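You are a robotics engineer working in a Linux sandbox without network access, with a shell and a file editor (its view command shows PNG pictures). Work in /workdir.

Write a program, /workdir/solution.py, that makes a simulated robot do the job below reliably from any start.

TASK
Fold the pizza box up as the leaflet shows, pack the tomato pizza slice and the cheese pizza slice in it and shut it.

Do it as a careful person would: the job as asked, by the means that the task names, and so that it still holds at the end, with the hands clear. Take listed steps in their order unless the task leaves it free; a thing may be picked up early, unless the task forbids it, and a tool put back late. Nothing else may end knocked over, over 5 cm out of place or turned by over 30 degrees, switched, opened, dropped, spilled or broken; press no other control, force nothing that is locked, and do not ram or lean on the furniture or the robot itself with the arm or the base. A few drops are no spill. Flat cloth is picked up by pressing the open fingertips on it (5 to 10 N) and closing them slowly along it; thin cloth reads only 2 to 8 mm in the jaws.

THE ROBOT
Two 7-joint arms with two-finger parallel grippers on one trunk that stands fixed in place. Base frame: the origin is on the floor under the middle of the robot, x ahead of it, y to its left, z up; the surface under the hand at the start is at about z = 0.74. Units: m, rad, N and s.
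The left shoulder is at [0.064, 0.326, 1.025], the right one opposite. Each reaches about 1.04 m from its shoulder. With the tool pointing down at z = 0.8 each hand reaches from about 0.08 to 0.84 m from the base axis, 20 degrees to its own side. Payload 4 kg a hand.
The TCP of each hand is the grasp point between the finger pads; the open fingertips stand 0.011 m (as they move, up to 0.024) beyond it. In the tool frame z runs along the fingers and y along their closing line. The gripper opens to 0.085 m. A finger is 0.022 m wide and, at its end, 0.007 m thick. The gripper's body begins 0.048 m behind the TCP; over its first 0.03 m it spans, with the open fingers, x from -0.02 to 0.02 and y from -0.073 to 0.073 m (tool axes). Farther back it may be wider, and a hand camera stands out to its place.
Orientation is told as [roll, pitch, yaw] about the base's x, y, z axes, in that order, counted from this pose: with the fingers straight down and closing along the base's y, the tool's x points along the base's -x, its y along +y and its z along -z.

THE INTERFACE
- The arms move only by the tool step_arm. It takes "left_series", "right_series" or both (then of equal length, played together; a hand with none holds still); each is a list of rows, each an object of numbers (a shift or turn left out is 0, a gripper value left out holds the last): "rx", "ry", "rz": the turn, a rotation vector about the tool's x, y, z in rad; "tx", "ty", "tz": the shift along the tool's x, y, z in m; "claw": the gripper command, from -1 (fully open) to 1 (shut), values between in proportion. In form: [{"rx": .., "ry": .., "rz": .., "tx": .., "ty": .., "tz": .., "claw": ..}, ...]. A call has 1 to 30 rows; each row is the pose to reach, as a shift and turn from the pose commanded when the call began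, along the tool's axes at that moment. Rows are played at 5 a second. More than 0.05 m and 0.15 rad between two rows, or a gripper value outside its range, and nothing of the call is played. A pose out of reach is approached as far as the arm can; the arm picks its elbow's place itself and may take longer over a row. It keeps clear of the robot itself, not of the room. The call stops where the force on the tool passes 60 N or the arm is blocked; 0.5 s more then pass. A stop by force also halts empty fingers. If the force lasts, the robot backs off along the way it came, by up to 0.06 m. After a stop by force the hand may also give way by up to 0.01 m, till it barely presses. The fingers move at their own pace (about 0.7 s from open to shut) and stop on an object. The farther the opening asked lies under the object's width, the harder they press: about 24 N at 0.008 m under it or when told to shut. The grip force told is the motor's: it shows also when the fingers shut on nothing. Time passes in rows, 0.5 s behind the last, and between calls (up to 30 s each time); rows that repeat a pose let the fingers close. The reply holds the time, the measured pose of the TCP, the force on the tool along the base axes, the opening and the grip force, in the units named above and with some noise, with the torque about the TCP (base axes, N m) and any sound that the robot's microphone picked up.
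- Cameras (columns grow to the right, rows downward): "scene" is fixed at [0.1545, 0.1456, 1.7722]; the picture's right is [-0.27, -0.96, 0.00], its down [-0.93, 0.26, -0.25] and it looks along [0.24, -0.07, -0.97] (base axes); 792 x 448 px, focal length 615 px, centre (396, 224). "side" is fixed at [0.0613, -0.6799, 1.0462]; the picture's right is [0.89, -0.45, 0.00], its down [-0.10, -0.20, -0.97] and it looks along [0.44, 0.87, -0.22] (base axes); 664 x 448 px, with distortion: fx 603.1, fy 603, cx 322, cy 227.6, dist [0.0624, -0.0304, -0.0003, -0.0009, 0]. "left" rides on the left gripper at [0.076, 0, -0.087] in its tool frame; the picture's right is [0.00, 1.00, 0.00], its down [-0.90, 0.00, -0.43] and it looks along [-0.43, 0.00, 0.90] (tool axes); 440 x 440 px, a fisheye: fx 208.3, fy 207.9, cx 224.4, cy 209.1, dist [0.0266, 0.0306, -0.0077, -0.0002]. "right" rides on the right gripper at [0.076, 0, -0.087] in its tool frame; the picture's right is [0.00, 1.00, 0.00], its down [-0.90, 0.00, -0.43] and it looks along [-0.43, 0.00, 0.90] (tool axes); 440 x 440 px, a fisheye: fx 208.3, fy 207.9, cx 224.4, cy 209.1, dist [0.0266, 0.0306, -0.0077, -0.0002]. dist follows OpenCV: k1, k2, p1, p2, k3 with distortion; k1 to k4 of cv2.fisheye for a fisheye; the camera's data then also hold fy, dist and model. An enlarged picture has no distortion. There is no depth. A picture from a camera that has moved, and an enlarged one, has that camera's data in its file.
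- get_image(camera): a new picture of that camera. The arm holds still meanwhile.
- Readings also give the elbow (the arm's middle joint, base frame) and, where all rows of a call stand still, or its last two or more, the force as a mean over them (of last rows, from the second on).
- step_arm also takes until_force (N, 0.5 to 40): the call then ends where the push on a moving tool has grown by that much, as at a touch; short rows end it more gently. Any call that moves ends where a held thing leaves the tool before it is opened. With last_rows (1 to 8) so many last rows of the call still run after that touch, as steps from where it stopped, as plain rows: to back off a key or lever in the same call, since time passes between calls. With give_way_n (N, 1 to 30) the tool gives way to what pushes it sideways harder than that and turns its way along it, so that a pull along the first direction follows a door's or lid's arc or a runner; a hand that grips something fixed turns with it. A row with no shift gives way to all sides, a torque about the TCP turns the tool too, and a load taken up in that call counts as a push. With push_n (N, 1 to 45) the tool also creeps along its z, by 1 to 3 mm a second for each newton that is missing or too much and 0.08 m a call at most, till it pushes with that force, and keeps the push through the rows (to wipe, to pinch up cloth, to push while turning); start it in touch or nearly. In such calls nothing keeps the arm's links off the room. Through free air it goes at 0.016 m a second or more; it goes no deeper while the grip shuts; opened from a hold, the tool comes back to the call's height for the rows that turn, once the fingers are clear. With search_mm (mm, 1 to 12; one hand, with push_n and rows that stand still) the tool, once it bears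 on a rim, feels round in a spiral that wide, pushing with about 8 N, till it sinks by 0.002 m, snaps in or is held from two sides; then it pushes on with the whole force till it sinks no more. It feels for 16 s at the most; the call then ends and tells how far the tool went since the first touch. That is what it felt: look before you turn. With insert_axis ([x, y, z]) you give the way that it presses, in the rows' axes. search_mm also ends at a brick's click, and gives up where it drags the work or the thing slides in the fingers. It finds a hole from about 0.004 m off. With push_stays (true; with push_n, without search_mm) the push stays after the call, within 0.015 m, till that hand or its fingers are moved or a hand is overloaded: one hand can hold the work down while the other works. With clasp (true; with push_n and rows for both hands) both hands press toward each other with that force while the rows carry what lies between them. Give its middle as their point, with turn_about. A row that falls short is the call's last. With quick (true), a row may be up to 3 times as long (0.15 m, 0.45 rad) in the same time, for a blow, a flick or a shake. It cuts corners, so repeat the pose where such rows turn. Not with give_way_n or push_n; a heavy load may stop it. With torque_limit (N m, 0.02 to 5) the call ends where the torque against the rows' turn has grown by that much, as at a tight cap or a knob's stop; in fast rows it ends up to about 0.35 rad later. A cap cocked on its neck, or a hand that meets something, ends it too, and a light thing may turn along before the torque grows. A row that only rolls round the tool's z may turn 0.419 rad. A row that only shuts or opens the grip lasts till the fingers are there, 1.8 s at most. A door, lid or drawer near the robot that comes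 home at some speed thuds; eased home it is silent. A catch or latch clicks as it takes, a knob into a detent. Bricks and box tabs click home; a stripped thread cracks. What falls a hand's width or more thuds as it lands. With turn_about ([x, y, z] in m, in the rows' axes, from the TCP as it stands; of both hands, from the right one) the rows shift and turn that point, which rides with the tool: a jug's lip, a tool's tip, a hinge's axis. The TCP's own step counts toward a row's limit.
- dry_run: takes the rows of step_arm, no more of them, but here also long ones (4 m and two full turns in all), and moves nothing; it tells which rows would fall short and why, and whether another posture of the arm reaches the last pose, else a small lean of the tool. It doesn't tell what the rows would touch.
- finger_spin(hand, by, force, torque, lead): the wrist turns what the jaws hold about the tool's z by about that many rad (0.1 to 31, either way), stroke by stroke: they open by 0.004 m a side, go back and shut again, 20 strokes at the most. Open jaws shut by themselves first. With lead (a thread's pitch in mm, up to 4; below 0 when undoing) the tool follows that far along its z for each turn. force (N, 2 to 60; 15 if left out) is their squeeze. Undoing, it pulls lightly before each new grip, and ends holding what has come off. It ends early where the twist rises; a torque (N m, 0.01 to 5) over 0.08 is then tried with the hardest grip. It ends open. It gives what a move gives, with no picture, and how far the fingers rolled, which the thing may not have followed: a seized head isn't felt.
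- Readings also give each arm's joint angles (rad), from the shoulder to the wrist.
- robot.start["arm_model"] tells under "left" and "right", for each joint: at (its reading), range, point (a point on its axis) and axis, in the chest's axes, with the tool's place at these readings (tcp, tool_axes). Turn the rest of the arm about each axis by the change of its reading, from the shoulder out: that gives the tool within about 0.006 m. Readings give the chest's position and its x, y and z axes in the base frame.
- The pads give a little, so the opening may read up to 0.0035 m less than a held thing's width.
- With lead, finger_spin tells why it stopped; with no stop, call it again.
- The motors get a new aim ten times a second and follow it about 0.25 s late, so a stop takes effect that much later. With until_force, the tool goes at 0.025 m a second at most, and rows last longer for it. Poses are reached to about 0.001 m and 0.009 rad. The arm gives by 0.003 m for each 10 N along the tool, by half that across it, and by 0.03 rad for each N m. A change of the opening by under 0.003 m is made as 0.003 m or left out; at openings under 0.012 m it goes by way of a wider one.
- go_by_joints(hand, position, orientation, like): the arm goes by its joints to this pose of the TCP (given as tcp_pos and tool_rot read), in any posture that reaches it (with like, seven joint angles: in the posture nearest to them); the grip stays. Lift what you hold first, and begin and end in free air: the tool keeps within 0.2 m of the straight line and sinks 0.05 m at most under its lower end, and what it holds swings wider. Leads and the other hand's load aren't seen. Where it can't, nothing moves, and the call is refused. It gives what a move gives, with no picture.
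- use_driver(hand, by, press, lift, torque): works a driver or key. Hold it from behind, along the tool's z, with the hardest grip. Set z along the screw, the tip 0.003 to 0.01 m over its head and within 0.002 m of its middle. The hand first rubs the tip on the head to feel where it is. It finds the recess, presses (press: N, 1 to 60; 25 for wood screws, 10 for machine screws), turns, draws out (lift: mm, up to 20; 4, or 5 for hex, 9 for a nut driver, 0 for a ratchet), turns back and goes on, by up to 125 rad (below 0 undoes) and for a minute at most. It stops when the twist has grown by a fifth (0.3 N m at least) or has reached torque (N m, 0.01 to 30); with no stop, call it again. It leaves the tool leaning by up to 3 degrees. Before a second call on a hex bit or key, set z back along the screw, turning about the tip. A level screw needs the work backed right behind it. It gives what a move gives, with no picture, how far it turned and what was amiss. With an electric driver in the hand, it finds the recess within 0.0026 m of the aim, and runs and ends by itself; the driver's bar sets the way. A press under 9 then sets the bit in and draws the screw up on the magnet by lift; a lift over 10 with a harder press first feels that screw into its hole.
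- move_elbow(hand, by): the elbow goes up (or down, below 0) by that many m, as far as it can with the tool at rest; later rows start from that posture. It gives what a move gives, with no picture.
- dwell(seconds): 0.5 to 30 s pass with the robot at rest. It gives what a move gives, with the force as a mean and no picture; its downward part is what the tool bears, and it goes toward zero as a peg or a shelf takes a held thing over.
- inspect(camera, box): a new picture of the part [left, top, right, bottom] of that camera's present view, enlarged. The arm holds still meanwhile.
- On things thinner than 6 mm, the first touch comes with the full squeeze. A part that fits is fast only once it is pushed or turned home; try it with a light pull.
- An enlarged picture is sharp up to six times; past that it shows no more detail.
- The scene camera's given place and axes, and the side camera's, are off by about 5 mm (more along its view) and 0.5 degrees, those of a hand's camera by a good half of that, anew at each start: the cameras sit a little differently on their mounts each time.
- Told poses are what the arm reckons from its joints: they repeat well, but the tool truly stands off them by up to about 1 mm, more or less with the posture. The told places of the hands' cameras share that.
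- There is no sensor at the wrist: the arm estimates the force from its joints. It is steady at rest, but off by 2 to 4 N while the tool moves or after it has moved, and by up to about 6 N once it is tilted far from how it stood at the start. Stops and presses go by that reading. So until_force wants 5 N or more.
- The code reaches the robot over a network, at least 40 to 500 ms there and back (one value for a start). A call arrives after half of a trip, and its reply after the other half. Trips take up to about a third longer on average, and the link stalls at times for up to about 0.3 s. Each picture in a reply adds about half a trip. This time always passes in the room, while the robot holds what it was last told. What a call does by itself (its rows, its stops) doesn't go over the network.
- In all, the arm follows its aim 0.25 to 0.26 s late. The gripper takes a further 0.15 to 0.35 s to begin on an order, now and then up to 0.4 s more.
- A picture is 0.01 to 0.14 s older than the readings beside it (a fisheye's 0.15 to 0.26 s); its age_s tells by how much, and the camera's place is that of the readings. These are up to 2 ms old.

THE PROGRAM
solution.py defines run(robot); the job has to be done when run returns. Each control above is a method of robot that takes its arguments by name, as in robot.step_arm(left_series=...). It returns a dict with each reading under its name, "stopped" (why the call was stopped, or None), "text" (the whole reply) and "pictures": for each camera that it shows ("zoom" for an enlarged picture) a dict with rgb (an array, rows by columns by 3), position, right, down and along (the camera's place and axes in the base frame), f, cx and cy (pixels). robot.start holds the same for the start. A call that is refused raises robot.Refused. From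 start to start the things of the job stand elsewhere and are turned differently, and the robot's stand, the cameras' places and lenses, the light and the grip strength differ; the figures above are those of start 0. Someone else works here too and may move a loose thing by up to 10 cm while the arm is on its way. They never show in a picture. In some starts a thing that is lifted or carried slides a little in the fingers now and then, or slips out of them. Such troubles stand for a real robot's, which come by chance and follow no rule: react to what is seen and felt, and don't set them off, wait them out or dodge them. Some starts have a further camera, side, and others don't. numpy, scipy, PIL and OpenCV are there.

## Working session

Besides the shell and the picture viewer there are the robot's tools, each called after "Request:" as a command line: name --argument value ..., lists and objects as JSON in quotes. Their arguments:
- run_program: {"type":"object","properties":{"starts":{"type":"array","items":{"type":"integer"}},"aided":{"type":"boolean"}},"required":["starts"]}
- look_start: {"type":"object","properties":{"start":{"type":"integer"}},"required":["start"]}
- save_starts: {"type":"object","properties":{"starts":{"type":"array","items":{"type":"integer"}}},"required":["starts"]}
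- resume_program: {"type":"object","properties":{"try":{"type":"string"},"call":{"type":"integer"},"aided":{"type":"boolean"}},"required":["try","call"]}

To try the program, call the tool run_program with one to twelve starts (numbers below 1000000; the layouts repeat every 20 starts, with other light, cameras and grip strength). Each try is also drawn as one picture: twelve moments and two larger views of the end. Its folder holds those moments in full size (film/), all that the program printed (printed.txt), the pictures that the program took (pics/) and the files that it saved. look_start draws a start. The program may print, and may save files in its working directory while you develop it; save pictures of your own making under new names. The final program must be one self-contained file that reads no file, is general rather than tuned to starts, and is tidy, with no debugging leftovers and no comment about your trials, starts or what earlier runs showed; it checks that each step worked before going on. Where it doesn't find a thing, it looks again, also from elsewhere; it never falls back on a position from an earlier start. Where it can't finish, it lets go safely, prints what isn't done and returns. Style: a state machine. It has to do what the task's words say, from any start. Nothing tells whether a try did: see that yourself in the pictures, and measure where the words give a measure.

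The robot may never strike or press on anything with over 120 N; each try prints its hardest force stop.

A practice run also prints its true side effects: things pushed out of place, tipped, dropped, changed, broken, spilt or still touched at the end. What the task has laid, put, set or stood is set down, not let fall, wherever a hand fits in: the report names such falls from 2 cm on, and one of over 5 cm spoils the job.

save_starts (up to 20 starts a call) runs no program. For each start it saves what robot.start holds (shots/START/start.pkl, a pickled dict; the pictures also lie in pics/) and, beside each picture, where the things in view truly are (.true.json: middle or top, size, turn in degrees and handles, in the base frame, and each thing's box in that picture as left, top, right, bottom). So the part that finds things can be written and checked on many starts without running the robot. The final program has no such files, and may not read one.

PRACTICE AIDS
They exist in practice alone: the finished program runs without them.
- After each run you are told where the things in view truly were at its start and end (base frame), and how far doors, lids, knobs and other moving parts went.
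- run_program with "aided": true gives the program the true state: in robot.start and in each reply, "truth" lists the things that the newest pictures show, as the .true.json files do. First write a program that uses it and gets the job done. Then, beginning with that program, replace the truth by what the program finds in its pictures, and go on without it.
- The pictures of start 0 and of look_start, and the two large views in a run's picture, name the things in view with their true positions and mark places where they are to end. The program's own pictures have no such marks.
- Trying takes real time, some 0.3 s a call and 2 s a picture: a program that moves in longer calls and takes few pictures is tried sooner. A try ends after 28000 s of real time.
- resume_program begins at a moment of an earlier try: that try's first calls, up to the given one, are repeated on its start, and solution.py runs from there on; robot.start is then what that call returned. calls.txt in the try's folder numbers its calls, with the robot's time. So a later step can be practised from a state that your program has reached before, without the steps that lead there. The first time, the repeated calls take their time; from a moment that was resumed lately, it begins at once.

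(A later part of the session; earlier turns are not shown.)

```bash
cd /workdir; cat p/2_sight.py
```

```text
# ---------------------------------------------------------------- the box

CARD = 3.0
Panel = namedtuple('Panel', 'parent outward hinge outline')


def across(half):
    """An outline made of a half and its mirror image."""
    return half + [(-x, y) for x, y in reversed(half)]


def blank():
    """The panels of the flat blank, parents first; each folds up about a crease at `hinge` along `outward`.

    The base counts as a panel that tips up off the table about its back crease.
    """
    panels = {
        'base': Panel('table', -Y, -86.5, across([(81.5, -86.5), (81.5, 86.5)])),
        'front wall': Panel('base', -Y, 86.5, across([(82.7, -86.5), (82.7, -134.6)])),
        'wall top': Panel('front wall', -Y, 134.6, across([(82.7, -134.6), (82.7, -141.2)])),
        'inner wall': Panel('wall top', -Y, 141.2, across([(78.5, -141.2), (75.5, -186.7), (62, -186.7),
                                                            (60, -189.7), (30, -189.7), (28, -186.7)])),
        'back wall': Panel('base', Y, 86.5, across([(81.5, 86.5), (81.5, 134.6)])),
        'lid': Panel('back wall', Y, 134.6, across([(77.2, 134.6), (77.2, 298)])),
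        'flap': Panel('lid', Y, 298, across([(72, 298), (60, 337.6)])),
    }
    for name, sign in (('far', 1), ('near', -1)):
        def side(*corners):
            return [(sign * x, y) for x, y in corners]
        panels[f'{name} side'] = Panel('base', sign * X, 81.5, side(
            (81.5, -83.2), (129.5, -83.2), (129.5, 83.2), (81.5, 83.2)))
        panels[f'{name} front ear'] = Panel(f'{name} side', -Y, 83.2, side(
            (84.5, -83.2), (84.5, -142.6), (117.7, -142.6), (127.8, -122.6), (127.8, -83.2)))
        panels[f'{name} back ear'] = Panel(f'{name} side', Y, 83.2, side(
            (84.5, 83.2), (84.5, 139.1), (117.5, 139.1), (127.8, 118.3), (127.8, 83.2)))
        panels[f'{name} wing'] = Panel('lid', sign * X, 77.2, side(
            (77.2, 140), (99, 154), (117, 185), (117, 276.3), (77.2, 291.3)))
    return panels


PANELS = blank()
NAMES = list(PANELS)


def rim_samples(spacing=6.0):
    """Points round both faces of every panel, each with its panel's number and the direction of its edge."""
    samples = []
    for number, panel in enumerate(PANELS.values()):
        corners = np.array([(x, y, 0.0) for x, y in panel.outline])
        for start, end in zip(corners, np.roll(corners, -1, axis=0)):
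            count = int(np.ceil(np.linalg.norm(end - start) / spacing))
            for step in range(count):
                for face in (0, CARD):
                    point = start + (end - start) * step / count + Z * face
                    samples.append((number, point, unit(end - start), step > 0))
    return map(np.array, zip(*samples))


OWNER, RIM, TANGENT, OFF_CORNER = rim_samples()


class Box(Frame):
    """Where the box stands and how far each of its creases is folded."""

    def __init__(self, x, y, yaw, folds=None):
        super().__init__(x, y, yaw)
        self.pose = np.array([x, y, yaw], float)
        self.folds = dict.fromkeys(NAMES, 0.0) | (folds or {})

    def folded(self, folds):
        return Box(*self.pose, self.folds | folds)

    def stances(self):
        """The ways in which the box can rest: on its base or, with the lid sprung halfway up, on that lid."""
        sprung = self.folds['back wall']
        return [self.folded({'base': angle}) for angle in ((0, sprung) if 15 < sprung < 50 else (0,))]

    def placements(self):
        """For each panel the turn and shift that take it from the flat blank to where it is in the room."""
        placed = {'table': (self.axes, self.origin)}
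        for name, angle in self.folds.items():
            panel = PANELS[name]
            turn = spin(np.cross(panel.outward, Z), angle)
            crease = panel.outward * panel.hinge + Z * CARD / 2
            outer_turn, outer_shift = placed[panel.parent]
            placed[name] = outer_turn @ turn, outer_turn @ (crease - turn @ crease) + outer_shift
        return [np.array(parts[1:]) for parts in zip(*placed.values())]

    def rim(self, nudge=0.0):
        turns, shifts = self.placements()
        return np.einsum('nij,nj->ni', turns[OWNER], RIM + TANGENT * nudge) + shifts[OWNER]


# ---------------------------------------------------------------- seeing

class View:
    """A picture and its camera; `mount` is the camera's shift and turn off its told place."""

    def __init__(self, picture, mount):
        self.picture, self.mount = picture, mount
        self.position = np.array(picture['position']) * 1000
        self.axes = np.column_stack([picture[key] for key in ('right', 'down', 'along')])
        self.rgb = cv2.GaussianBlur(np.asarray(picture['rgb'], np.float32), (0, 0), 0.7)

    def project(self, points):
        picture = self.picture
        local = ((points - self.position - self.mount[6:]) @ self.axes - self.mount[:3]) @ spin(self.mount[3:6], 1)
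        flat = local[..., :2] / np.maximum(local[..., 2:], 1.0)
        if picture.get('model') == 'fisheye':
            radius = np.linalg.norm(flat, axis=-1, keepdims=True) + 1e-9
            angle = np.arctan(radius)
            flat = flat / radius * angle * np.polyval([*picture['dist'][::-1], 1], angle ** 2)
        return flat * [picture['f'], picture.get('fy', picture['f'])] + [picture['cx'], picture['cy']]

    def colours(self, pixels):
        pixels = pixels.astype(np.float32)
        return cv2.remap(self.rgb, pixels[..., 0], pixels[..., 1], cv2.INTER_LINEAR)


def tan(rgb):
    """How yellow a colour is, whatever its brightness: about 0.2 for card and 0 for the table."""
    return (rgb[..., 1] - rgb[..., 2]) / (rgb[..., 1] + rgb[..., 2] + 10)


def outline(view, box, zoom=3):
    """The rim samples that lie on the box's outline in a view, their pixels and the outward normals there."""
    pixels = view.project(box.rim())
    height, width = view.rgb.shape[:2]
    mask = np.zeros((height * zoom, width * zoom), np.uint8)
    for number in range(len(NAMES)):
        bottom, top = (np.round(pixels[OWNER == number][face::2] * zoom).astype(np.int32) for face in (0, 1))
        for face in (bottom, top, np.vstack([bottom, bottom[:1], top[:1], top[::-1]])):
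            cv2.fillPoly(mask, [face], 1)

    def covered(places):
        return ndimage.map_coordinates(mask, places.T[::-1] * zoom, order=0, cval=1) > 0

    along = view.project(box.rim(1.0)) - pixels
    length = np.linalg.norm(along, axis=1, keepdims=True) + 1e-9
    normals = along[:, ::-1] * [1, -1] / length
    normals[covered(pixels + normals * 2)] *= -1
    free = OFF_CORNER & covered(pixels - normals * 2)
    for gap in (0.6, 2, 4):
        free &= ~covered(pixels + normals * gap)
    return np.flatnonzero(free), pixels[free], normals[free]


def card_edges(view, pixels, normals, reach):
    """How far along its normal each pixel is from where card ends, and whether such an edge was seen at all."""
    steps = np.arange(-reach - 2, reach + 2.1, 0.5)
    colours = view.colours(pixels[:, None] + normals[:, None] * steps[:, None])
    yellow, brightness = colours[..., 1] - colours[..., 2], colours[..., 1]
    drop = (yellow[:, 2:-6] - yellow[:, 6:-2]) / (brightness[:, :-8] + 10)
    clean = ((tan(colours[:, :-8]) > 0.09) & (tan(colours[:, 8:]) < 0.6 * tan(colours[:, :-8]))
             & (brightness[:, 8:] > 0.45 * brightness[:, :-8]))
    best = np.argmax(drop * clean * (1 - 0.4 * np.abs(steps[4:-4]) / reach), axis=1)
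    near = np.clip(best[:, None] + np.arange(-3, 4), 0, drop.shape[1] - 1)
    weights = np.maximum(np.take_along_axis(yellow[:, 2:-6] - yellow[:, 6:-2], near, 1), 1e-3) ** 2
    rows = np.arange(len(best))
    return np.average(steps[4:-4][near], axis=1, weights=weights), clean[rows, best] & (drop[rows, best] > 0.07)


def fit(box, views, slack=None, mounts=(), reaches=(14, 10, 7, 5, 3, 3)):
    """Fit the box's outline to the card's edges in the views.

    The folds named in `slack` may change by about so many degrees, and the given camera mounts are fitted too.
    Gives the box and the share of its outline that lies on an edge.
    """
    slack = slack or {}
    expected = np.concatenate([box.pose, [box.folds[name] for name in slack], *mounts])
    spread = np.concatenate([[50, 50, 20], list(slack.values()), np.tile([3, 3, 6, 0.3, 0.3, 0.3, 0.5, 0.5, 0.5], len(mounts))])

    def build(values):
        for mount, new in zip(mounts, values[3 + len(slack):].reshape(-1, 9)):
            mount[:] = new
        return Box(*values[:3], box.folds | dict(zip(slack, values[3:])))

    values = expected.copy()
    for reach in reaches:
        found, total = [], 0
        for view in views:
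            samples, pixels, normals = outline(view, build(values))
            if len(samples):
                offsets, seen = card_edges(view, pixels, normals, reach)
                found.append((view, samples[seen], (pixels + normals * offsets[:, None])[seen], normals[seen]))
                total += len(samples)

        def misses(values):
            rim = build(values).rim()
            return np.concatenate([np.sum((view.project(rim[samples]) - edges) * normals, axis=1)
                                   for view, samples, edges, normals in found] + [[]])

        first = misses(values)
        slopes = np.column_stack([(misses(values + step) - first) / 0.01 for step in np.eye(len(values)) * 0.01])
        change = np.zeros(len(values))
        for scale in np.linspace(reach / 2, reach / 5, 5):
            weighted = slopes.T / (1 + ((first + slopes @ change) / scale) ** 2) / 2
            change = -np.linalg.solve(weighted @ slopes + np.diag(spread ** -2.0),
                                      weighted @ first + (values - expected) / spread ** 2)
        values = values + change
    share = np.sum(np.abs(misses(values)) < 1.2) / max(total, 1)
    return build(values), share


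def measure(box, views, guesses=()):
    """Fit the box as it is thought to be folded and as in each guess; gives the fit that suits the views best."""
    slack = {name: 25 if 'ear' in name.split() else 5 for name, angle in box.folds.items() if angle}
    return max((fit(box.folded(guess), views, slack | dict.fromkeys(guess, 25)) for guess in ({}, *guesses)),
               key=lambda pair: pair[1])


def ear_angle(views, box, name):
    """The angle at which an ear's free edges show best; a folded ear is darker than the card behind it."""
    own = (OWNER == NAMES.index(name)) & OFF_CORNER & (np.abs(RIM[:, 0]) > 90) & (np.abs(RIM[:, 1]) > 90)
    angles, contrasts = np.arange(-60, 130, 2), []
    for angle in angles:
        guess = box.folded({name: angle})
        edge, middle = guess.rim()[own], guess.rim()[OWNER == NAMES.index(name)].mean(axis=0)
        contrast = 0
        for view in views:
            pixels = view.project(edge)
            normals = (view.project(guess.rim(1.0)[own]) - pixels)[:, ::-1] * [1, -1]
            normals *= np.sign(np.sum(normals * (pixels - view.project(middle)), axis=1, keepdims=True))
            normals *= 2 / (np.linalg.norm(normals, axis=1, keepdims=True) + 1e-9)
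            inner, outer = view.colours(np.stack([pixels - normals, pixels + normals]))
            step = np.log((outer[:, 2] + 10) / (inner[:, 2] + 10))
            contrast += np.mean(np.clip(step, -0.3, 0.3) * (tan(inner) > 0.1))
        contrasts.append(contrast)
    return angles[np.argmax(contrasts)]


class Plan:
    """A level patch of the room as a view shows it, resampled on a square grid."""

    def __init__(self, view, low, high, cell, z=TABLE):
        self.view, self.low, self.cell, self.z = view, np.array(low, float), cell, z
        x, y = np.meshgrid(*(np.arange(a, b, cell) for a, b in zip(low, high)))
        self.rgb = view.colours(view.project(np.stack([x, y, np.full_like(x, z)], axis=-1)))

    def cells(self, points):
        """Where points appear on the grid, as columns and rows."""
        rays = points - self.view.position
        seen = self.view.position + rays * ((self.z - self.view.position[2]) / rays[..., 2:])
        return (seen[..., :2] - self.low) / self.cell

    def shadow(self, box):
        """The cells that the box covers."""
        mask = np.zeros(self.rgb.shape[:2], np.uint8)
        cells = np.round(self.cells(box.rim())).astype(np.int32)
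        for number in range(len(NAMES)):
            cv2.fillConvexPoly(mask, cv2.convexHull(cells[OWNER == number]), 1)
        return mask


def ringed(mask, ring):
    """A pattern that takes the mean in a ring round a mask from the mean in the mask."""
    around = cv2.dilate(mask, cv2.getStructuringElement(cv2.MORPH_ELLIPSE, (2 * ring + 1,) * 2)) - mask
    return (mask / mask.sum() - around / around.sum()).astype(np.float32)


def search_box(view, box):
    """Look all over the table for a box that is folded like the given one."""
    plan = Plan(view, (0, -500), (900, 900), 4.0)
    score = np.interp(tan(plan.rgb), [0.08, 0.14, 0.34, 0.42], [0, 1, 1, 0]).astype(np.float32)
    found = []
    for yaw in range(-60, 61, 4):
        pattern = ringed(plan.shadow(Box(*box.origin[:2], yaw, box.folds)), 4)
        left, top, width, height = cv2.boundingRect(np.uint8(pattern != 0))
        merits = cv2.matchTemplate(score, pattern[top:top + height, left:left + width], cv2.TM_CCORR)
        _, merit, _, place = cv2.minMaxLoc(merits)
        found.append((merit, Box(*(box.origin[:2] + np.subtract(place, (left, top)) * plan.cell), yaw, box.folds)))
    return max(found, key=lambda pair: pair[0])[1]


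Slice = namedtuple('Slice', 'frame merit redness')
SLICE = np.array([52.0, 125.0, 18.0])
BOARD = 8.0


def match_slices(plan, score, least):
    """The places where a slice fits a score best and is bright in red and mottled, none overlapping a better one."""
    size = int(170 / plan.cell)
    corners = np.array([(1, 1, 0), (1, -1, 0), (-1, -1, 0), (-1, 1, 0)]) * SLICE / 2
    matches = []
    for yaw in range(-110, 70, 3):
        mask = np.zeros((size, size), np.uint8)
        shape = (corners @ spin(Z, yaw).T)[:, :2] / plan.cell + (size - 1) / 2
        cv2.fillConvexPoly(mask, np.round(shape * 16).astype(np.int32), 1, shift=4)
        pattern = ringed(mask, int(8 / plan.cell))
        merits = cv2.matchTemplate(score.astype(np.float32), pattern, cv2.TM_CCORR)
        for row, column in np.argwhere((merits == ndimage.maximum_filter(merits, 15)) & (merits > least)):
            patch = plan.rgb[row:row + size, column:column + size] + 10
            red, green, blue = patch[ndimage.binary_erosion(mask, iterations=int(6 / plan.cell))].T
            if np.median(red) > 0.88 * np.median(patch[pattern < 0, 0]) and np.std(np.log(red / blue)) > 0.04:
                middle = plan.low + (np.array([column, row]) + (size - 1) / 2) * plan.cell
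                redness = np.mean(np.log(red * blue / green ** 2))
                matches.append(Slice(Frame(*middle, yaw), merits[row, column], redness))
    slices = []
    for match in sorted(matches, key=lambda match: -match.merit):
        if all(np.any(np.abs(other.frame.local(match.frame.origin)) > SLICE * 0.8) for other in slices):
            slices.append(match)
    return slices


def loose_slices(view, box, middle, reach, cell):
    """The slices that lie outside the box within reach of a place: they are warmer in colour than their ground."""
    plan = Plan(view, np.subtract(middle, reach), np.add(middle, reach), cell, TABLE + BOARD + SLICE[2] * 0.6)
    red, _, blue = np.moveaxis(plan.rgb + 10, -1, 0)
    warmth = np.log(red / blue)
    pale = np.percentile(warmth[red > np.percentile(red, 60)], 25)
    return match_slices(plan, np.interp(warmth - pale, [0.1, 0.3], [0, 1]) * (1 - plan.shadow(box)), 0.6)


def packed_slices(view, box):
    """The slices that lie in the tray: they are brighter than its floor."""
    plan = Plan(view, box.origin[:2] - 150, box.origin[:2] + 150, 1.5, TABLE + CARD + SLICE[2] * 0.8)
    slices = match_slices(plan, np.log(plan.rgb[..., 0] + 10), 0.3)
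    return [found for found in slices if np.abs(box.local(found.frame.origin)[:2]).max() < 65]


class Room:
    """The free table round the box, as the overhead camera shows it."""

    def __init__(self, view, box):
        self.plan = plan = Plan(view, (100, -400), (800, 800), 2.0)
        own = cv2.dilate(plan.shadow(box), np.ones((7, 7), np.uint8)) > 0
        shade = cv2.GaussianBlur(np.log(plan.rgb + 20), (0, 0), 1.0)
        edges = (np.hypot(*np.gradient(shade, axis=(0, 1))).max(axis=-1) > 0.018) & ~own
        labels = ndimage.label(edges)[0]
        taken = edges & (np.bincount(labels.ravel())[labels] > 40)

        # The table's near edge is the last place where it gets brighter all along its length.
        rise = np.ma.masked_array(np.roll(shade, -3, 1) - np.roll(shade, 3, 1), np.dstack([own] * 3) | (plan.rgb == 0))
        brinks = np.ma.median(rise[:, :110, 2], axis=0).filled(0) > 0.25
        brink = max(np.flatnonzero(brinks).max(initial=0) - 3, 0)
        taken[:, :brink] = True

        # Food lies on a white board, which can be lost in the glare of the table.
        food = ndimage.binary_opening((plan.rgb[..., 0] > 1.45 * plan.rgb[..., 2]) & ~own, iterations=8)
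        food[:, :brink + 10] = False
        taken |= ndimage.distance_transform_edt(~food) * plan.cell < 14
        self.clearance = ndimage.distance_transform_edt(~taken) * plan.cell

    def crowding(self, poses, footprint, margin):
        """For each pose (x, y, yaw), how badly the points of a footprint crowd other things."""
        x, y, yaw = np.moveaxis(poses[..., None], -2, 0)
        places = np.stack([y + sin(yaw) * footprint[:, 0] + cos(yaw) * footprint[:, 1] - self.plan.low[1],
                           x + cos(yaw) * footprint[:, 0] - sin(yaw) * footprint[:, 1] - self.plan.low[0]])
        gaps = ndimage.map_coordinates(self.clearance, places / self.plan.cell, order=1)
        return np.sum(np.maximum(1 - gaps / margin, 0) ** 2, axis=-1)

    def cost(self, pose, footprint, awkwardness):
        return self.crowding(pose, footprint, 14) + awkwardness(Frame(*pose))

    def best_place(self, footprint, awkwardness):
        """The pose at which a footprint has room and the arms reach well."""
        poses = np.stack(np.meshgrid(np.arange(370, 500, 5.0), np.arange(40, 280, 5.0), np.arange(-14, 15, 2.0)),
                         axis=-1).reshape(-1, 3)
        return min(poses, key=lambda pose: self.cost(pose, footprint, awkwardness))

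    def best_way(self, start, goal, footprint):
        """Poses that take a footprint from a start to a goal with the least crowding."""
        swerves = np.stack(np.meshgrid(*[np.arange(-45, 46, 15.0)] * 2, np.arange(-9, 10, 4.5)), axis=-1).reshape(-1, 3)
        parts = np.linspace(0, 1, 13)[1:, None]
        ways = start + (goal - start) * parts + swerves[:, None] * 4 * parts * (1 - parts)
        costs = self.crowding(ways, footprint, 10).sum(axis=1) + np.sum((swerves / [30, 30, 6]) ** 2, axis=1)
        return ways[np.argmin(costs)]


def footprint(*corners):
    """Points round a polygon."""
    corners = np.array(corners, float)
    return np.vstack([np.linspace(start, end, int(np.linalg.norm(end - start) / 8) + 1, endpoint=False)
                      for start, end in zip(corners, np.roll(corners, -1, axis=0))])
```

```bash
cd /workdir; cat p/3_job.py
```

```text
# ---------------------------------------------------------------- the job

LID_HALF = [(129, 120), (117, 185), (117, 277), (60, 338)]
BLANK = footprint(*across([(76, -190), (129, -135)] + LID_HALF))
TRAY = footprint(*across([(84, -88), (84, 140), (117, 185), (117, 277), (60, 338)]))

# The table that the card and the fingers need while the tray and then the lid are folded.
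TRAY_WORK = footprint((20, -206), (76, -190), (129, -135), (166, -70), (166, 80), *LID_HALF, (-60, 338), (-117, 277),
                      (-117, 185), (-129, 120), (-152, 70), (-152, -80), (-129, -135), (-76, -190), (-20, -206))
LID_WORK = footprint((90, -116), (120, -80), (120, 170), (155, 185), (155, 285), (60, 338), (20, 357), (-20, 357),
                     (-60, 338), (-117, 277), (-140, 230), (-140, 180), (-90, 130), (-90, -116))
LEFT_SHOULDER, RIGHT_SHOULDER = np.array([64, 326]), np.array([64, -326])


def tray_awkwardness(frame):
    """The left wrist must not come too near its shoulder at the near back ear."""
    cramped = max(252 - np.linalg.norm(frame.world((-106, 119, 0))[:2] - LEFT_SHOULDER), 0)
    return (cramped / 4) ** 2 + np.sum((np.r_[frame.origin[:2] - (425, 160), frame.yaw] / (70, 90, 14)) ** 2)


def lid_awkwardness(frame):
    """The right wrist must reach the near wing."""
    stretched = max(np.linalg.norm(frame.world((-130, 205, 0))[:2] - RIGHT_SHOULDER) - 690, 0)
    return (stretched / 10) ** 2 + np.sum((np.r_[frame.origin[:2] - (415, 115), frame.yaw] / (70, 90, 14)) ** 2)


def on_front_wall(frame, turn, opening=0, lift=0):
    """The fingers astride the front wall of a tray that is tipped so far over its back crease."""
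    crease, tilt = 86.5 * Y, spin(X, -turn)
    return frame.tips(crease + tilt @ ((40, -83.2, 25 + lift) - crease), tilt @ tool(0), opening)


LEFT_UP, RIGHT_UP = tool(90), tool(-90)
POSTURES = {'left': (-1.65, 0.65, -1.55, 1.75, -2.5, -1.4, 1.55), 'right': (-1.2, 0.55, -1.55, 1.75, -2.6, -1.4, 1.1)}
FRONT = ('front wall', 'wall top', 'inner wall')
FINGER_END = 9.5
GRASP = 7.0
CARRY = 82.0


class Job:
    """The robot, what it knows of the box, and the things it can do to it."""

    def __init__(self, robot):
        self.rig = Rig(robot)
        self.left, self.right = self.rig.hands
        self.mounts = {camera: np.zeros(9) for camera in ('left', 'right', 'scene')}
        self.box = Box(420, 150, 0)
        self.views = []
        self.room = None
        self.calibrated = self.upset = False
        self.drags = 0

    # ------------------------------------------------------------ looking

    def view(self, camera):
        return View(self.rig.robot.get_image(camera=camera)['pictures'][camera], self.mounts[camera])

    def rise(self, height):
        """Both hands go straight up till their fingertips are at least so high."""
        self.rig.move({hand: [shifted(hand.aim, Z * max(TABLE + height + 24 - hand.aim.point[2], 0))]
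                       for hand in self.rig.hands})

    def park(self, by_joints=False):
        """Move both arms out of the overhead camera's view; by the joints, they also take up their working postures."""
        aims = {self.left: ROBOT.tips((340, 560, 320), LEFT_UP, 85), self.right: ROBOT.tips((380, -400, 320), RIGHT_UP, 85)}
        self.rise(320)
        if by_joints:
            for hand, aim in aims.items():
                self.rig.swing(hand, aim, POSTURES[hand.name])
        self.rig.move({hand: [aim] for hand, aim in aims.items()}, rest=1)

    def survey(self, by_joints=False):
        """Find the box and the free table round it anew in a picture from overhead, and return that picture."""
        self.park(by_joints)
        overhead = self.view('scene')
        self.box, _ = fit(search_box(overhead, self.box), [overhead], reaches=(8, 5, 3, 3))
        self.room = Room(overhead, self.box)
        return overhead

    def hover(self):
        """Both hands go to where their cameras see all of the box."""
        frame = Frame(max(self.box.pose[0], 410), self.box.pose[1], np.clip(self.box.yaw, -14, 14))
        self.rise(200)
        self.rig.move({self.left: [frame.tips((0, 155 if self.box.folds['back wall'] else 100, 200), LEFT_UP, 85)],
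                       self.right: [frame.tips((0, -100, 200), RIGHT_UP, 85)]}, rest=1)

    def look(self, guesses=()):
        """Measure the box from above; if it is not where it was, search for it from overhead."""
        expected = self.box.pose
        for _ in range(3):
            self.hover()
            self.views = [self.view('left'), self.view('right')]
            box, share = max((measure(box, self.views, guesses) for box in self.box.stances()), key=lambda pair: pair[1])
            if share > 0.62:
                self.box = box.folded(dict.fromkeys(FRONT, 90)) if box.folds['front wall'] > 80 else box
                self.upset = box.folds['base'] > 10 or np.abs(box.pose - expected).max() > 15
                return
            self.survey()
        raise Trouble('the box cannot be made out')

    def glance(self, hand):
        """Make sure from close by that the box still is where it was measured."""
        box, share = measure(self.box, [self.view(hand.name)])
        if share < 0.3 or np.abs(box.pose - self.box.pose).max() > 8:
            raise Trouble('the box has been moved')

    def calibrate(self):
        """Learn how the cameras sit on their mounts from views of the flat blank with the hands turned."""
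        views = [self.survey(by_joints=True)]
        frame = Frame(*np.clip(self.box.pose[:2], (410, 100), (440, 160)), 0)
        for left, right in (((0, 260, 90), (0, 0, -90)), ((60, 130, 180), (-60, -130, 0)), ((0, 30, 90), (0, -170, -90)),
                            ((-30, 130, 0), (60, -130, 180)), ((0, 100, 90), (0, -100, -90))):
            self.rig.move({hand: [frame.tips((x, y, 200), tool(camera), 85)]
                           for hand, (x, y, camera) in ((self.left, left), (self.right, right))}, rest=1)
            views += [self.view('left'), self.view('right')]
        self.box, share = fit(self.box, views, mounts=list(self.mounts.values()))
        self.calibrated = share > 0.75
        if not self.calibrated:
            for mount in self.mounts.values():
                mount[:] = 0

    # ------------------------------------------------------------ holding and moving the box

    def press(self, hand, aim, force):
        """Lower fingertips that stand just over their aim till they press on it with about that force."""
        free = hand.read('wrist_force')[2]
        trial = force / 3
        hand.go(shifted(aim, -Z * trial), step=5, rest=2)
        felt = abs(hand.read('wrist_force')[2] - free)
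        hand.go(shifted(aim, -Z * trial * np.clip(force / max(felt, 1), 1, 2)), step=5)

    def hold(self, hand, x, y, axes, opening=0, force=30):
        """Press a flat part of the box down on the table."""
        hand.go(self.box.tips((x, y, 75), axes, opening), rest=1)
        self.glance(hand)
        if hand.go(self.box.tips((x, y, 10), axes, opening), until_force=12):
            raise Trouble('something is in the way of the holding hand')
        self.press(hand, self.box.tips((x, y, CARD), axes, opening), force)

    def is_tray(self):
        return self.rig.clicks >= 2

    def needs(self):
        return (LID_WORK, lid_awkwardness) if self.is_tray() else (TRAY_WORK, tray_awkwardness)

    def has_room(self):
        """Whether the box stands flat and nearly as well as it can; less is asked each time that it has been slid."""
        now, best = (self.room.cost(pose, *self.needs()) for pose in (self.box.pose, self.room.best_place(*self.needs())))
        return self.box.folds['base'] < 10 and now < best + 1.5 * 2 ** max(self.drags - 1, 0)

    def make_room(self):
        """Slide the box to where there is room for what is still to be done to it."""
        self.park()
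        self.room = Room(self.view('scene'), self.box)
        way = self.room.best_way(self.box.pose, self.room.best_place(*self.needs()), TRAY if self.is_tray() else BLANK)
        (self.slide_tray if self.is_tray() else self.drag_blank)([Box(*pose, self.box.folds | {'base': 0}) for pose in way])

    def drag_blank(self, way):
        """Slide the blank along a way under the fingertips of both hands."""
        spots = {self.left: (40, 200, LEFT_UP), self.right: (0, -50, RIGHT_UP)}
        self.rig.move({hand: [self.box.tips((x, y, 130), axes, 0)] for hand, (x, y, axes) in spots.items()})
        for hand, spot in spots.items():
            self.hold(hand, *spot, force=12)
        self.rig.move({hand: [self.box.transfer(hand.aim, box) for box in way] for hand in spots}, step=12, turn=3, rest=2)
        self.rig.move({hand: [shifted(hand.aim, hand.give * (-1, -1, 0))] for hand in spots}, rest=2)
        self.rig.move({hand: [shifted(hand.aim, hand.give * (1, 1, 0) + Z * 15)] for hand in spots}, step=8)
        self.box = way[-1]
        self.drags += 1
        self.survey()

    def take_tray(self):
        """Pinch the front wall with the left hand."""
        hand, turn = self.left, self.box.folds['base']
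        hand.go(on_front_wall(self.box, turn, 35, 175))
        hand.go(on_front_wall(self.box, turn, 35, 50), rest=1)
        self.glance(hand)
        if hand.go(on_front_wall(self.box, turn, 35), until_force=12):
            raise Trouble('the fingers missed the front wall')
        hand.grip(0)

    def holds_tray(self):
        return self.left.opening > 5

    def tip_tray(self, start, end):
        turns = np.linspace(start, end, int(abs(end - start) / 6) + 2)[1:]
        self.left.go(*[on_front_wall(self.box, turn) for turn in turns], rest=2, held=self.holds_tray)

    def leave_tray(self):
        self.left.grip(35)
        self.left.go(on_front_wall(self.box, 0, 35, 75), self.box.tips((40, 60, 200), tool(45), 35))

    def slide_tray(self, way):
        """Set the tray flat if it has reared up, and slide it along a way."""
        self.take_tray()
        self.tip_tray(self.box.folds['base'], 0)
        self.left.go(*[on_front_wall(box, 0) for box in way], step=15, turn=3, rest=1, held=self.holds_tray)
        self.box = way[-1]
        self.leave_tray()

    # ------------------------------------------------------------ folding

    def fold_up(self, hand, camera, name, lift_at, push_at, angle, lean_y=0):
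        """Fold a flat panel by the inner face of one finger: lift its edge off the table, then push it over.

        `lift_at` and `push_at` are places along the crease; the panel is pushed to `angle` and then springs back.
        """
        panel = PANELS[name]
        out, along = panel.outward, np.abs(np.cross(panel.outward, Z))
        width = max(np.array(panel.outline) @ out[:2]) - panel.hinge

        def finger(place, reach, z, lean=0):
            axes = tool(camera, 6 * out[0], 6 * out[1] + lean)
            return self.box.pad(along * place + out * (panel.hinge + reach) + Z * z, axes, 50, out)

        def arc(turn, radius=None):
            radius = radius or width - 8 - min(turn, 90) / 30
            return finger(push_at, radius * cos(turn) + 1.5 * sin(turn),
                          radius * sin(turn) + (3 if turn > 120 else 1.8), lean_y)

        begin = max(self.box.folds[name] - 35, 0)
        if self.box.folds[name] < 15:
            hand.go(finger(lift_at, width + 6, 75))
            self.lift_edge(hand, lambda reach, z: finger(lift_at, reach, z), width, out, 48)
        else:
            hand.go(shifted(arc(begin, width + 6), Z * 70))
        hand.go(shifted(arc(begin, width + 6), Z * 11))
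        hand.go(arc(begin, width + 5), arc(begin), step=5)
        hand.go(*map(arc, np.linspace(begin + 7, angle, 28)), rest=2)
        self.rig.dwell(12)
        hand.go(*map(arc, np.linspace(angle, min(85, angle - 40), 6)[1:]), finger(push_at, 12, 75, lean_y))

    def lift_edge(self, hand, finger, width, out, angle, *onward):
        """Wedge a finger against the edge of a flat panel and lever it up; a raised panel pushes the finger back."""
        # A pressing arm also pushes away from the robot, so the holding hand draws back against a push that way.
        brace = self.box.axes @ X * min(out[0], 0) * 10
        if brace.any():
            self.left.go(shifted(self.left.aim, brace), step=4)
        for _ in range(3):
            hand.go(finger(width + 6, 8))
            free = hand.read('wrist_force')
            hand.go(finger(width + 5, -1.8), finger(width - 14.5, -1.8), step=4)
            felt = (hand.read('wrist_force') - free) @ self.box.axes @ out
            reach = width - 14.5 * np.clip(17 / max(felt, 1), 1, 1.4)
            hand.go(finger(reach, -1.8), *[finger((reach + 1) * cos(turn), (width - 3) * sin(turn) - 2)
                                           for turn in range(4, angle + 1, 4)], *onward, rest=2)
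            pushed_back = hand.give @ self.box.axes @ out
            hand.go(finger(width + 6, width * sin(angle) + 2))
            if pushed_back > 1.8:
                break
        else:
            raise Trouble('the edge of a panel did not come off the table')
        if brace.any():
            self.left.go(shifted(self.left.aim, -brace), step=4)

    def fold_side(self, side):
        sign = 1 if side == 'far' else -1
        hand, holder = self.rig.hands[::sign]
        self.rig.move({hand: [self.box.tips((sign * 110, sign * 100, 130), tool(sign * 90), 50)],
                       holder: [self.box.tips((sign * -40, sign * -50, 130), tool(sign * -90), 0)]})
        self.hold(holder, sign * -40, sign * -50, tool(sign * -90))
        self.fold_up(hand, sign * 90, f'{side} side', sign * -50, sign * 60, 165)
        self.box = self.box.folded({f'{side} side': 90, f'{side} front ear': -30, f'{side} back ear': -30})

    def open_ears(self, end):
        """The sides whose ear at this end is not folded in."""
        ears = {side: f'{side} {end} ear' for side in ('near', 'far')}
        return [side for side, ear in ears.items() if min(self.box.folds[ear], ear_angle(self.views, self.box, ear)) < 70]

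    def fold_ears(self, end):
        sign, sides = 1 if end == 'back' else -1, self.open_ears(end)
        hand, holder = self.rig.hands[::sign]
        self.rig.move({hand: [self.box.tips((0, sign * 120, 130), tool(sign * 90), 55)],
                       holder: [self.box.tips((0, sign * -59, 130), tool(sign * -90), 60)]})
        self.hold(holder, 0, sign * -59, tool(sign * -90), 60, force=22)
        for side in sides:
            self.fold_ear(hand, 1 if side == 'far' else -1, sign)
            self.box = self.box.folded({f'{side} {end} ear': 87})

    def fold_ear(self, hand, sign_x, sign_y, pinch=28):
        """Sweep an ear round its corner, then pinch it toward its side wall so that it stays there."""
        def finger(inward, beyond, z, opening, lean=0):
            point = (sign_x * (81.5 - inward), sign_y * (94.2 + beyond), z)
            return self.box.pad(point, tool(sign_y * 90, lean * sign_x), opening, sign_x * X)

        hand.go(finger(-32, 25, 75, 55, 4))
        hand.go(finger(-32, 25, 8, 55, 4), step=20)
        hand.go(*[finger(*place, 8, 45, 4) for place in ((-10, 25), (25, 25), (38, 15), (42, -2))], step=8, rest=1)
        hand.go(finger(42, 38, 8, 45, 4), finger(42, 38, 68, 45, 4), finger(-10, 45, 68, 45), finger(-10, 45, 15, 45),
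                step=20)
        hand.go(finger(-10, -8, 15, 45), finger(-1, -9, 15, 40), finger(-1, -36, 15, 40), step=8)
        hand.go(*[finger(-1, -36, 15, opening) for opening in np.linspace(40, pinch, 4)], rest=4)
        self.rig.dwell(8)
        hand.go(finger(-1, -36, 15, 40), rest=2)
        hand.go(finger(-1, -9, 15, 40), finger(-6, 12, 15, 44), finger(-6, 12, 75, 44), step=12)

    def raise_front(self):
        """Lift the flat front panels off the table and stand them up."""
        def finger(reach, z):
            return self.box.pad((0, -86.5 - reach, z), tool(180, 0, -6), 50, -Y)

        hand = self.right
        hand.go(finger(106, 75))
        self.lift_edge(hand, lambda reach, z: finger(52 + reach, z), 48.5, -Y, 36, finger(77, 28), finger(74, 31))
        hand.go(finger(106, 12), finger(105, 1), finger(93, 1), step=5)
        hand.go(*[finger(90 * cos(turn), 90 * sin(turn) - 12) for turn in np.linspace(12, 58, 16)],
                *[finger(79 * cos(turn), 79 * sin(turn) + 1.5) for turn in np.linspace(58, 104, 16)])

    def inner_finger(self, y, z, opening=50):
        """The right hand astride the front wall, placed by the finger that is inside the tray."""
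        return self.box.pad((-30, y, z), tool(180, -8), opening, Y)

    def roll_front(self, over):
        """Roll the inner wall over the ears, come down past its lower edge and pinch that toward the front wall."""
        hand, finger = self.right, self.inner_finger
        hand.go(finger(-130, 115), finger(-180, 115), finger(-180, over[0][1]), step=20)
        hand.go(*[finger(*place) for place in (*over, (-50, 48), (-52, 36, 42))], step=6)
        hand.go(finger(-54, 24, 36), finger(-54, 0, 36), step=4, rest=1)
        for place in ((-55, 5, 35), (-61, 5, 28), (-69, 5, 20), (-83.2, 5, 0)):
            hand.go(finger(*place), step=4, rest=3)

    def seat_tabs(self):
        """Press the inner wall's tabs down into their slots while the right hand keeps it against the front wall."""
        def top(y, z):
            return self.box.tips((55, y, z), tool(0, 15), 0)

        left, right = self.left, self.right
        right.go(self.inner_finger(-75.5, 5, 12.5), rest=4)
        left.go(shifted(left.aim, Z * 20), shifted(left.aim, Z * 115), top(-40, 100), top(-81, 80))
        left.go(top(-81, 56), step=10)
        left.go(top(-79, 48), top(-77, 42), top(-76, 36), step=3, rest=1)
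        right.go(self.inner_finger(-83.2, 5, 0), rest=4)
        left.go(top(-76, 30), step=3, rest=1)
        left.go(top(-80, 100), step=10)

    def press_front(self):
        """Press the top of the front wall down flat."""
        def top(y, z):
            return self.box.tips((0, y, z), tool(0), 0)

        self.left.go(shifted(self.left.aim, Z * max(top(0, 100).point[2] - self.left.aim.point[2], 0)))
        self.left.go(top(-82, 100), top(-82, 80))
        self.left.go(top(-82, 56), step=10)
        self.left.go(top(-81, 48), top(-80, 43), top(-80, 33), step=3, rest=2)
        self.left.go(top(-82, 100), step=10)
        self.left.go(self.box.tips((30, 100, 160), tool(0), 0))

    def fold_front(self):
        left, right, box = self.left, self.right, self.box
        self.rig.move({right: [box.tips((0, -160, 130), tool(180), 50)], left: [box.tips((0, 68, 130), tool(0, 0, 12), 0)]})
        self.hold(left, 0, 68, tool(0, 0, 12), force=32)
        if box.folds['front wall'] < 30:
            self.raise_front()
            self.roll_front([(-135, 78), (-100, 88), (-72, 88), (-57, 76), (-51, 62)])
        else:
            self.roll_front([(-135, 59), (-70, 60), (-54, 56)])
        if self.rig.clicks < 2:
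            self.seat_tabs()
        right.go(self.inner_finger(-68, 6, 30), rest=4)
        right.go(self.inner_finger(-58, 20, 50), self.inner_finger(-58, 90), self.inner_finger(-100, 115), step=15)
        right.go(box.tips((-100, -150, 130), tool(180), 50))
        self.press_front()
        self.box = box.folded(dict.fromkeys(FRONT, 90))

    def fold_back(self):
        """Tip the tray over its back crease, so that the table folds the back wall up."""
        self.take_tray()
        self.tip_tray(0, 85)
        self.rig.dwell(3)
        self.tip_tray(85, 0)
        self.box = self.box.folded({'back wall': 30})
        self.leave_tray()

    def hold_lid(self, hand, x, y, axes):
        """Press the sprung lid flat on the table; gives the way by which to let it up again."""
        def on_lid(turn):
            return self.box.tips((x, 86.5 + (y - 86.5) * cos(turn), CARD + (y - 86.5) * sin(turn)), axes, 0)

        way = [on_lid(turn) for turn in np.linspace(55, 3, 14)]
        hand.go(shifted(way[0], Z * (hand.aim.point[2] - way[0].point[2])), way[0], rest=1)
        self.glance(hand)
        hand.go(*way)
        self.press(hand, on_lid(0), 30)
        return [on_lid(0), *way[::-1]]

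    def fold_lid_panel(self, name):
        """Fold a wing or the flap while the other hand holds the lid down."""
        left, right, box = self.left, self.right, self.box
        hand, holder, wait, spot, stroke = {
            'far wing': (left, right, (140, 260, 90), (-50, 205, tool(-90, 0, -15)), (90, name, 205, 264, 170)),
            'near wing': (right, left, (-130, 60, -90), (32, 235, tool(90, 0, 18)), (-90, name, 208, 200, 170, -14)),
            'flap': (left, right, (0, 345, 0), (0, 170, tool(-90, 0, -15)), (0, name, 0, 0, 112)),
        }[name]
        aside = box.tips((*wait[:2], 220), tool(wait[2]), 50)
        if holder is left:
            left.go(box.tips((32, 200, 210), LEFT_UP, 0))
        hand.go(aside)
        way_up = self.hold_lid(holder, *spot)
        self.fold_up(hand, *stroke)
        hand.go(shifted(hand.aim, Z * 50), aside)
        holder.go(*way_up)
        self.rise(200)
        self.box = box.folded({name: 60 if name == 'flap' else 95})
        if holder is right:
            right.go(box.tips((0, -100, 200), RIGHT_UP, 85))

    # ------------------------------------------------------------ packing

    def packed(self):
        return packed_slices(self.views[1], self.box)

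    def find_slice(self, wanted):
        """Look for the slices that are still wanted, from overhead and then from over the table; tomato comes first."""
        self.park()
        slices = loose_slices(self.view('scene'), self.box, (470, -30), 330, 3.0)
        for x, y in ((420, -100), (520, -100), (420, -220)):
            if not slices:
                self.right.go(ROBOT.tips((x, y, 220), RIGHT_UP, 85), rest=1)
                slices = loose_slices(self.view('right'), self.box, (x, y), 260, 2.0)
        if not slices:
            raise Trouble('no slice is to be seen')
        return max(slices[:wanted], key=lambda found: found.redness).frame

    def hover_over_slice(self, frame):
        """Bring the open right hand right over a slice, following it if it has been moved."""
        self.right.go(frame.tips((0, 0, 200), RIGHT_UP, 85))
        for height in (130, 70, 70, 70):
            self.right.go(frame.tips((0, 0, height), RIGHT_UP, 85), rest=2)
            slices = loose_slices(self.view('right'), self.box, frame.origin[:2], 190, 1.5)
            if not slices:
                break
            aimed, frame = frame, min((found.frame for found in slices),
                                      key=lambda other: np.linalg.norm(other.origin - frame.origin))
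            if np.linalg.norm(aimed.origin - frame.origin) < 12 and abs(aimed.yaw - frame.yaw) < 20 and height == 70:
                return frame
        raise Trouble('the slice is no longer where it was seen')

    def grasp_slice(self, frame):
        """Take a slice across its width, well above its bottom and gently enough not to dent it."""
        hand = self.right
        hand.go(frame.tips((0, 0, 40), RIGHT_UP, 70), rest=1)
        if hand.go(frame.tips((0, 0, BOARD + GRASP), RIGHT_UP, 70), until_force=7, step=4):
            raise Trouble('a finger came down on something beside the slice')
        for opening in (56, 50.5, 46.8, 43.5):
            hand.go(frame.tips((0, 0, BOARD + GRASP), RIGHT_UP, opening), rest=4)
            if opening < 48 and hand.read('gripper_force') > 0.9:
                return
        raise Trouble('the fingers found no slice between them')

    def holds_slice(self):
        return self.right.read('gripper_force') > 0.55

    def carry_slice(self, frame, x=0, y=0):
        """Lift the slice just clear of the tray's walls and take it over a place."""
        hand = self.right
        over = frame.tips((x, y, CARRY), RIGHT_UP, hand.aim.opening)
        hand.go(shifted(hand.aim, Z * (over.point[2] - hand.aim.point[2])), step=15, held=self.holds_slice)
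        hand.go(over, step=20, rest=1, held=self.holds_slice)

    def set_slice_down(self, ground):
        """Lower the slice on to a ground at that height and let go of it."""
        hand = self.right
        down = shifted(hand.aim, Z * (ground + GRASP + 0.5 - CARRY))
        hand.go(shifted(down, Z * 15), step=12, held=self.holds_slice)
        hand.go(down, step=4, rest=2)
        hand.go(down._replace(opening=55), rest=4)
        hand.go(shifted(hand.aim, Z * 70), step=15)

    def pack_slice(self):
        packed = self.packed()
        x = -35 if packed and self.box.local(packed[0].frame.origin)[0] > 0 else 35
        frame = self.hover_over_slice(self.find_slice(2 - len(packed)))
        self.left.go(self.box.tips((0, 155, 200), LEFT_UP, 85))
        self.grasp_slice(frame)
        self.carry_slice(self.box, x, 2)
        try:
            self.glance(self.left)
        except Trouble:
            self.carry_slice(frame)
            self.set_slice_down(BOARD)
            raise
        self.set_slice_down(CARD)

    # ------------------------------------------------------------ shutting

    def fingers(self, point, axes):
        """The half open fingers with the middle of their rounded ends at a point."""
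        return self.box.tips(point + axes[:, 2] * FINGER_END, axes, 40)

    def behind_lid(self, elevation, reach=145, gap=0):
        """The left fingers against the lid's outside when it has swung so far; a low lid is pushed by its edge."""
        axes = tool(90, 0, np.interp(elevation, [95, 140], [25, 0]))
        wall = min(90, 0.9 * elevation + 3)
        hinge = np.array([0, 86.5 + 48.1 * cos(wall), 1.5 + 48.1 * sin(wall)])
        along, outward = spin(X, elevation) @ Y, spin(X, elevation) @ -Z
        if elevation < 65:
            return self.fingers(hinge + along * 163 + outward * 1.5 + axes @ (11, 0, 16) + Y * gap, axes)
        return self.fingers(hinge + along * reach + outward * (1.5 + FINGER_END), axes)

    def shut(self):
        """Swing the lid over with the left hand while the right one steadies the box and then tucks the flap in."""
        left, right, box = self.left, self.right, self.box
        steadying, tucking = tool(-90, 0, -40), tool(-90, 0, -15)
        start = self.behind_lid(20, gap=20)
        self.rig.move({left: [shifted(start, Z * 120)], right: [self.fingers((0, -110, 120), steadying)]})
        right.go(self.fingers((0, -84, 70), steadying), rest=1)
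        self.glance(right)
        self.press(right, self.fingers((0, -83, 51 + FINGER_END), steadying), 15)
        left.go(start)
        left.go(*map(self.behind_lid, np.linspace(20, 130, 30)))
        left.go(*map(self.behind_lid, np.linspace(131, 142, 12), np.linspace(137, 50, 12)))
        right.go(self.fingers((0, -83, 68), steadying), step=5)
        right.go(self.fingers((0, -130, 80), tucking))
        left.go(*[self.behind_lid(elevation, 50) for elevation in np.linspace(145, 159, 6)], rest=2)
        right.go(*[self.fingers((0, y, z), tucking) for y, z in ((-112, 72), (-100, 68), (-90, 64), (-82, 63))], step=5)
        for elevation, y in ((162, -82.5), (165, -83.5), (168, -85), (171, -87)):
            self.rig.move({left: [self.behind_lid(elevation, 50)], right: [self.fingers((0, y, 63), tucking)]}, rest=2)
        right.go(self.fingers((0, -125, 70), tucking), step=10)
        left.go(self.behind_lid(182, 50), step=2, rest=2)
        self.rig.move({left: [box.tips((0, 38, 110), LEFT_UP, 40)], right: [box.tips((0, -200, 150), RIGHT_UP, 85)]})
        left.go(box.tips((0, -50, 110), LEFT_UP, 40), box.tips((0, -50, 70), LEFT_UP, 40))
        left.go(box.tips((0, -50, 50.5), LEFT_UP, 40), step=3, rest=2)
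        self.rig.dwell(10)
        left.go(box.tips((0, -50, 130), LEFT_UP, 40), step=10)
        self.box = box.folded(dict.fromkeys(('back wall', 'lid', 'flap', 'far wing', 'near wing'), 90))

    def let_go(self):
        """Open the fingers a little, so that they hold nothing, and lift the hands clear."""
        self.rig.move({hand: [Aim(hand.point, hand.axes, min(hand.opening + 12, 85))] for hand in self.rig.hands}, rest=4)
        self.rise(200)
```

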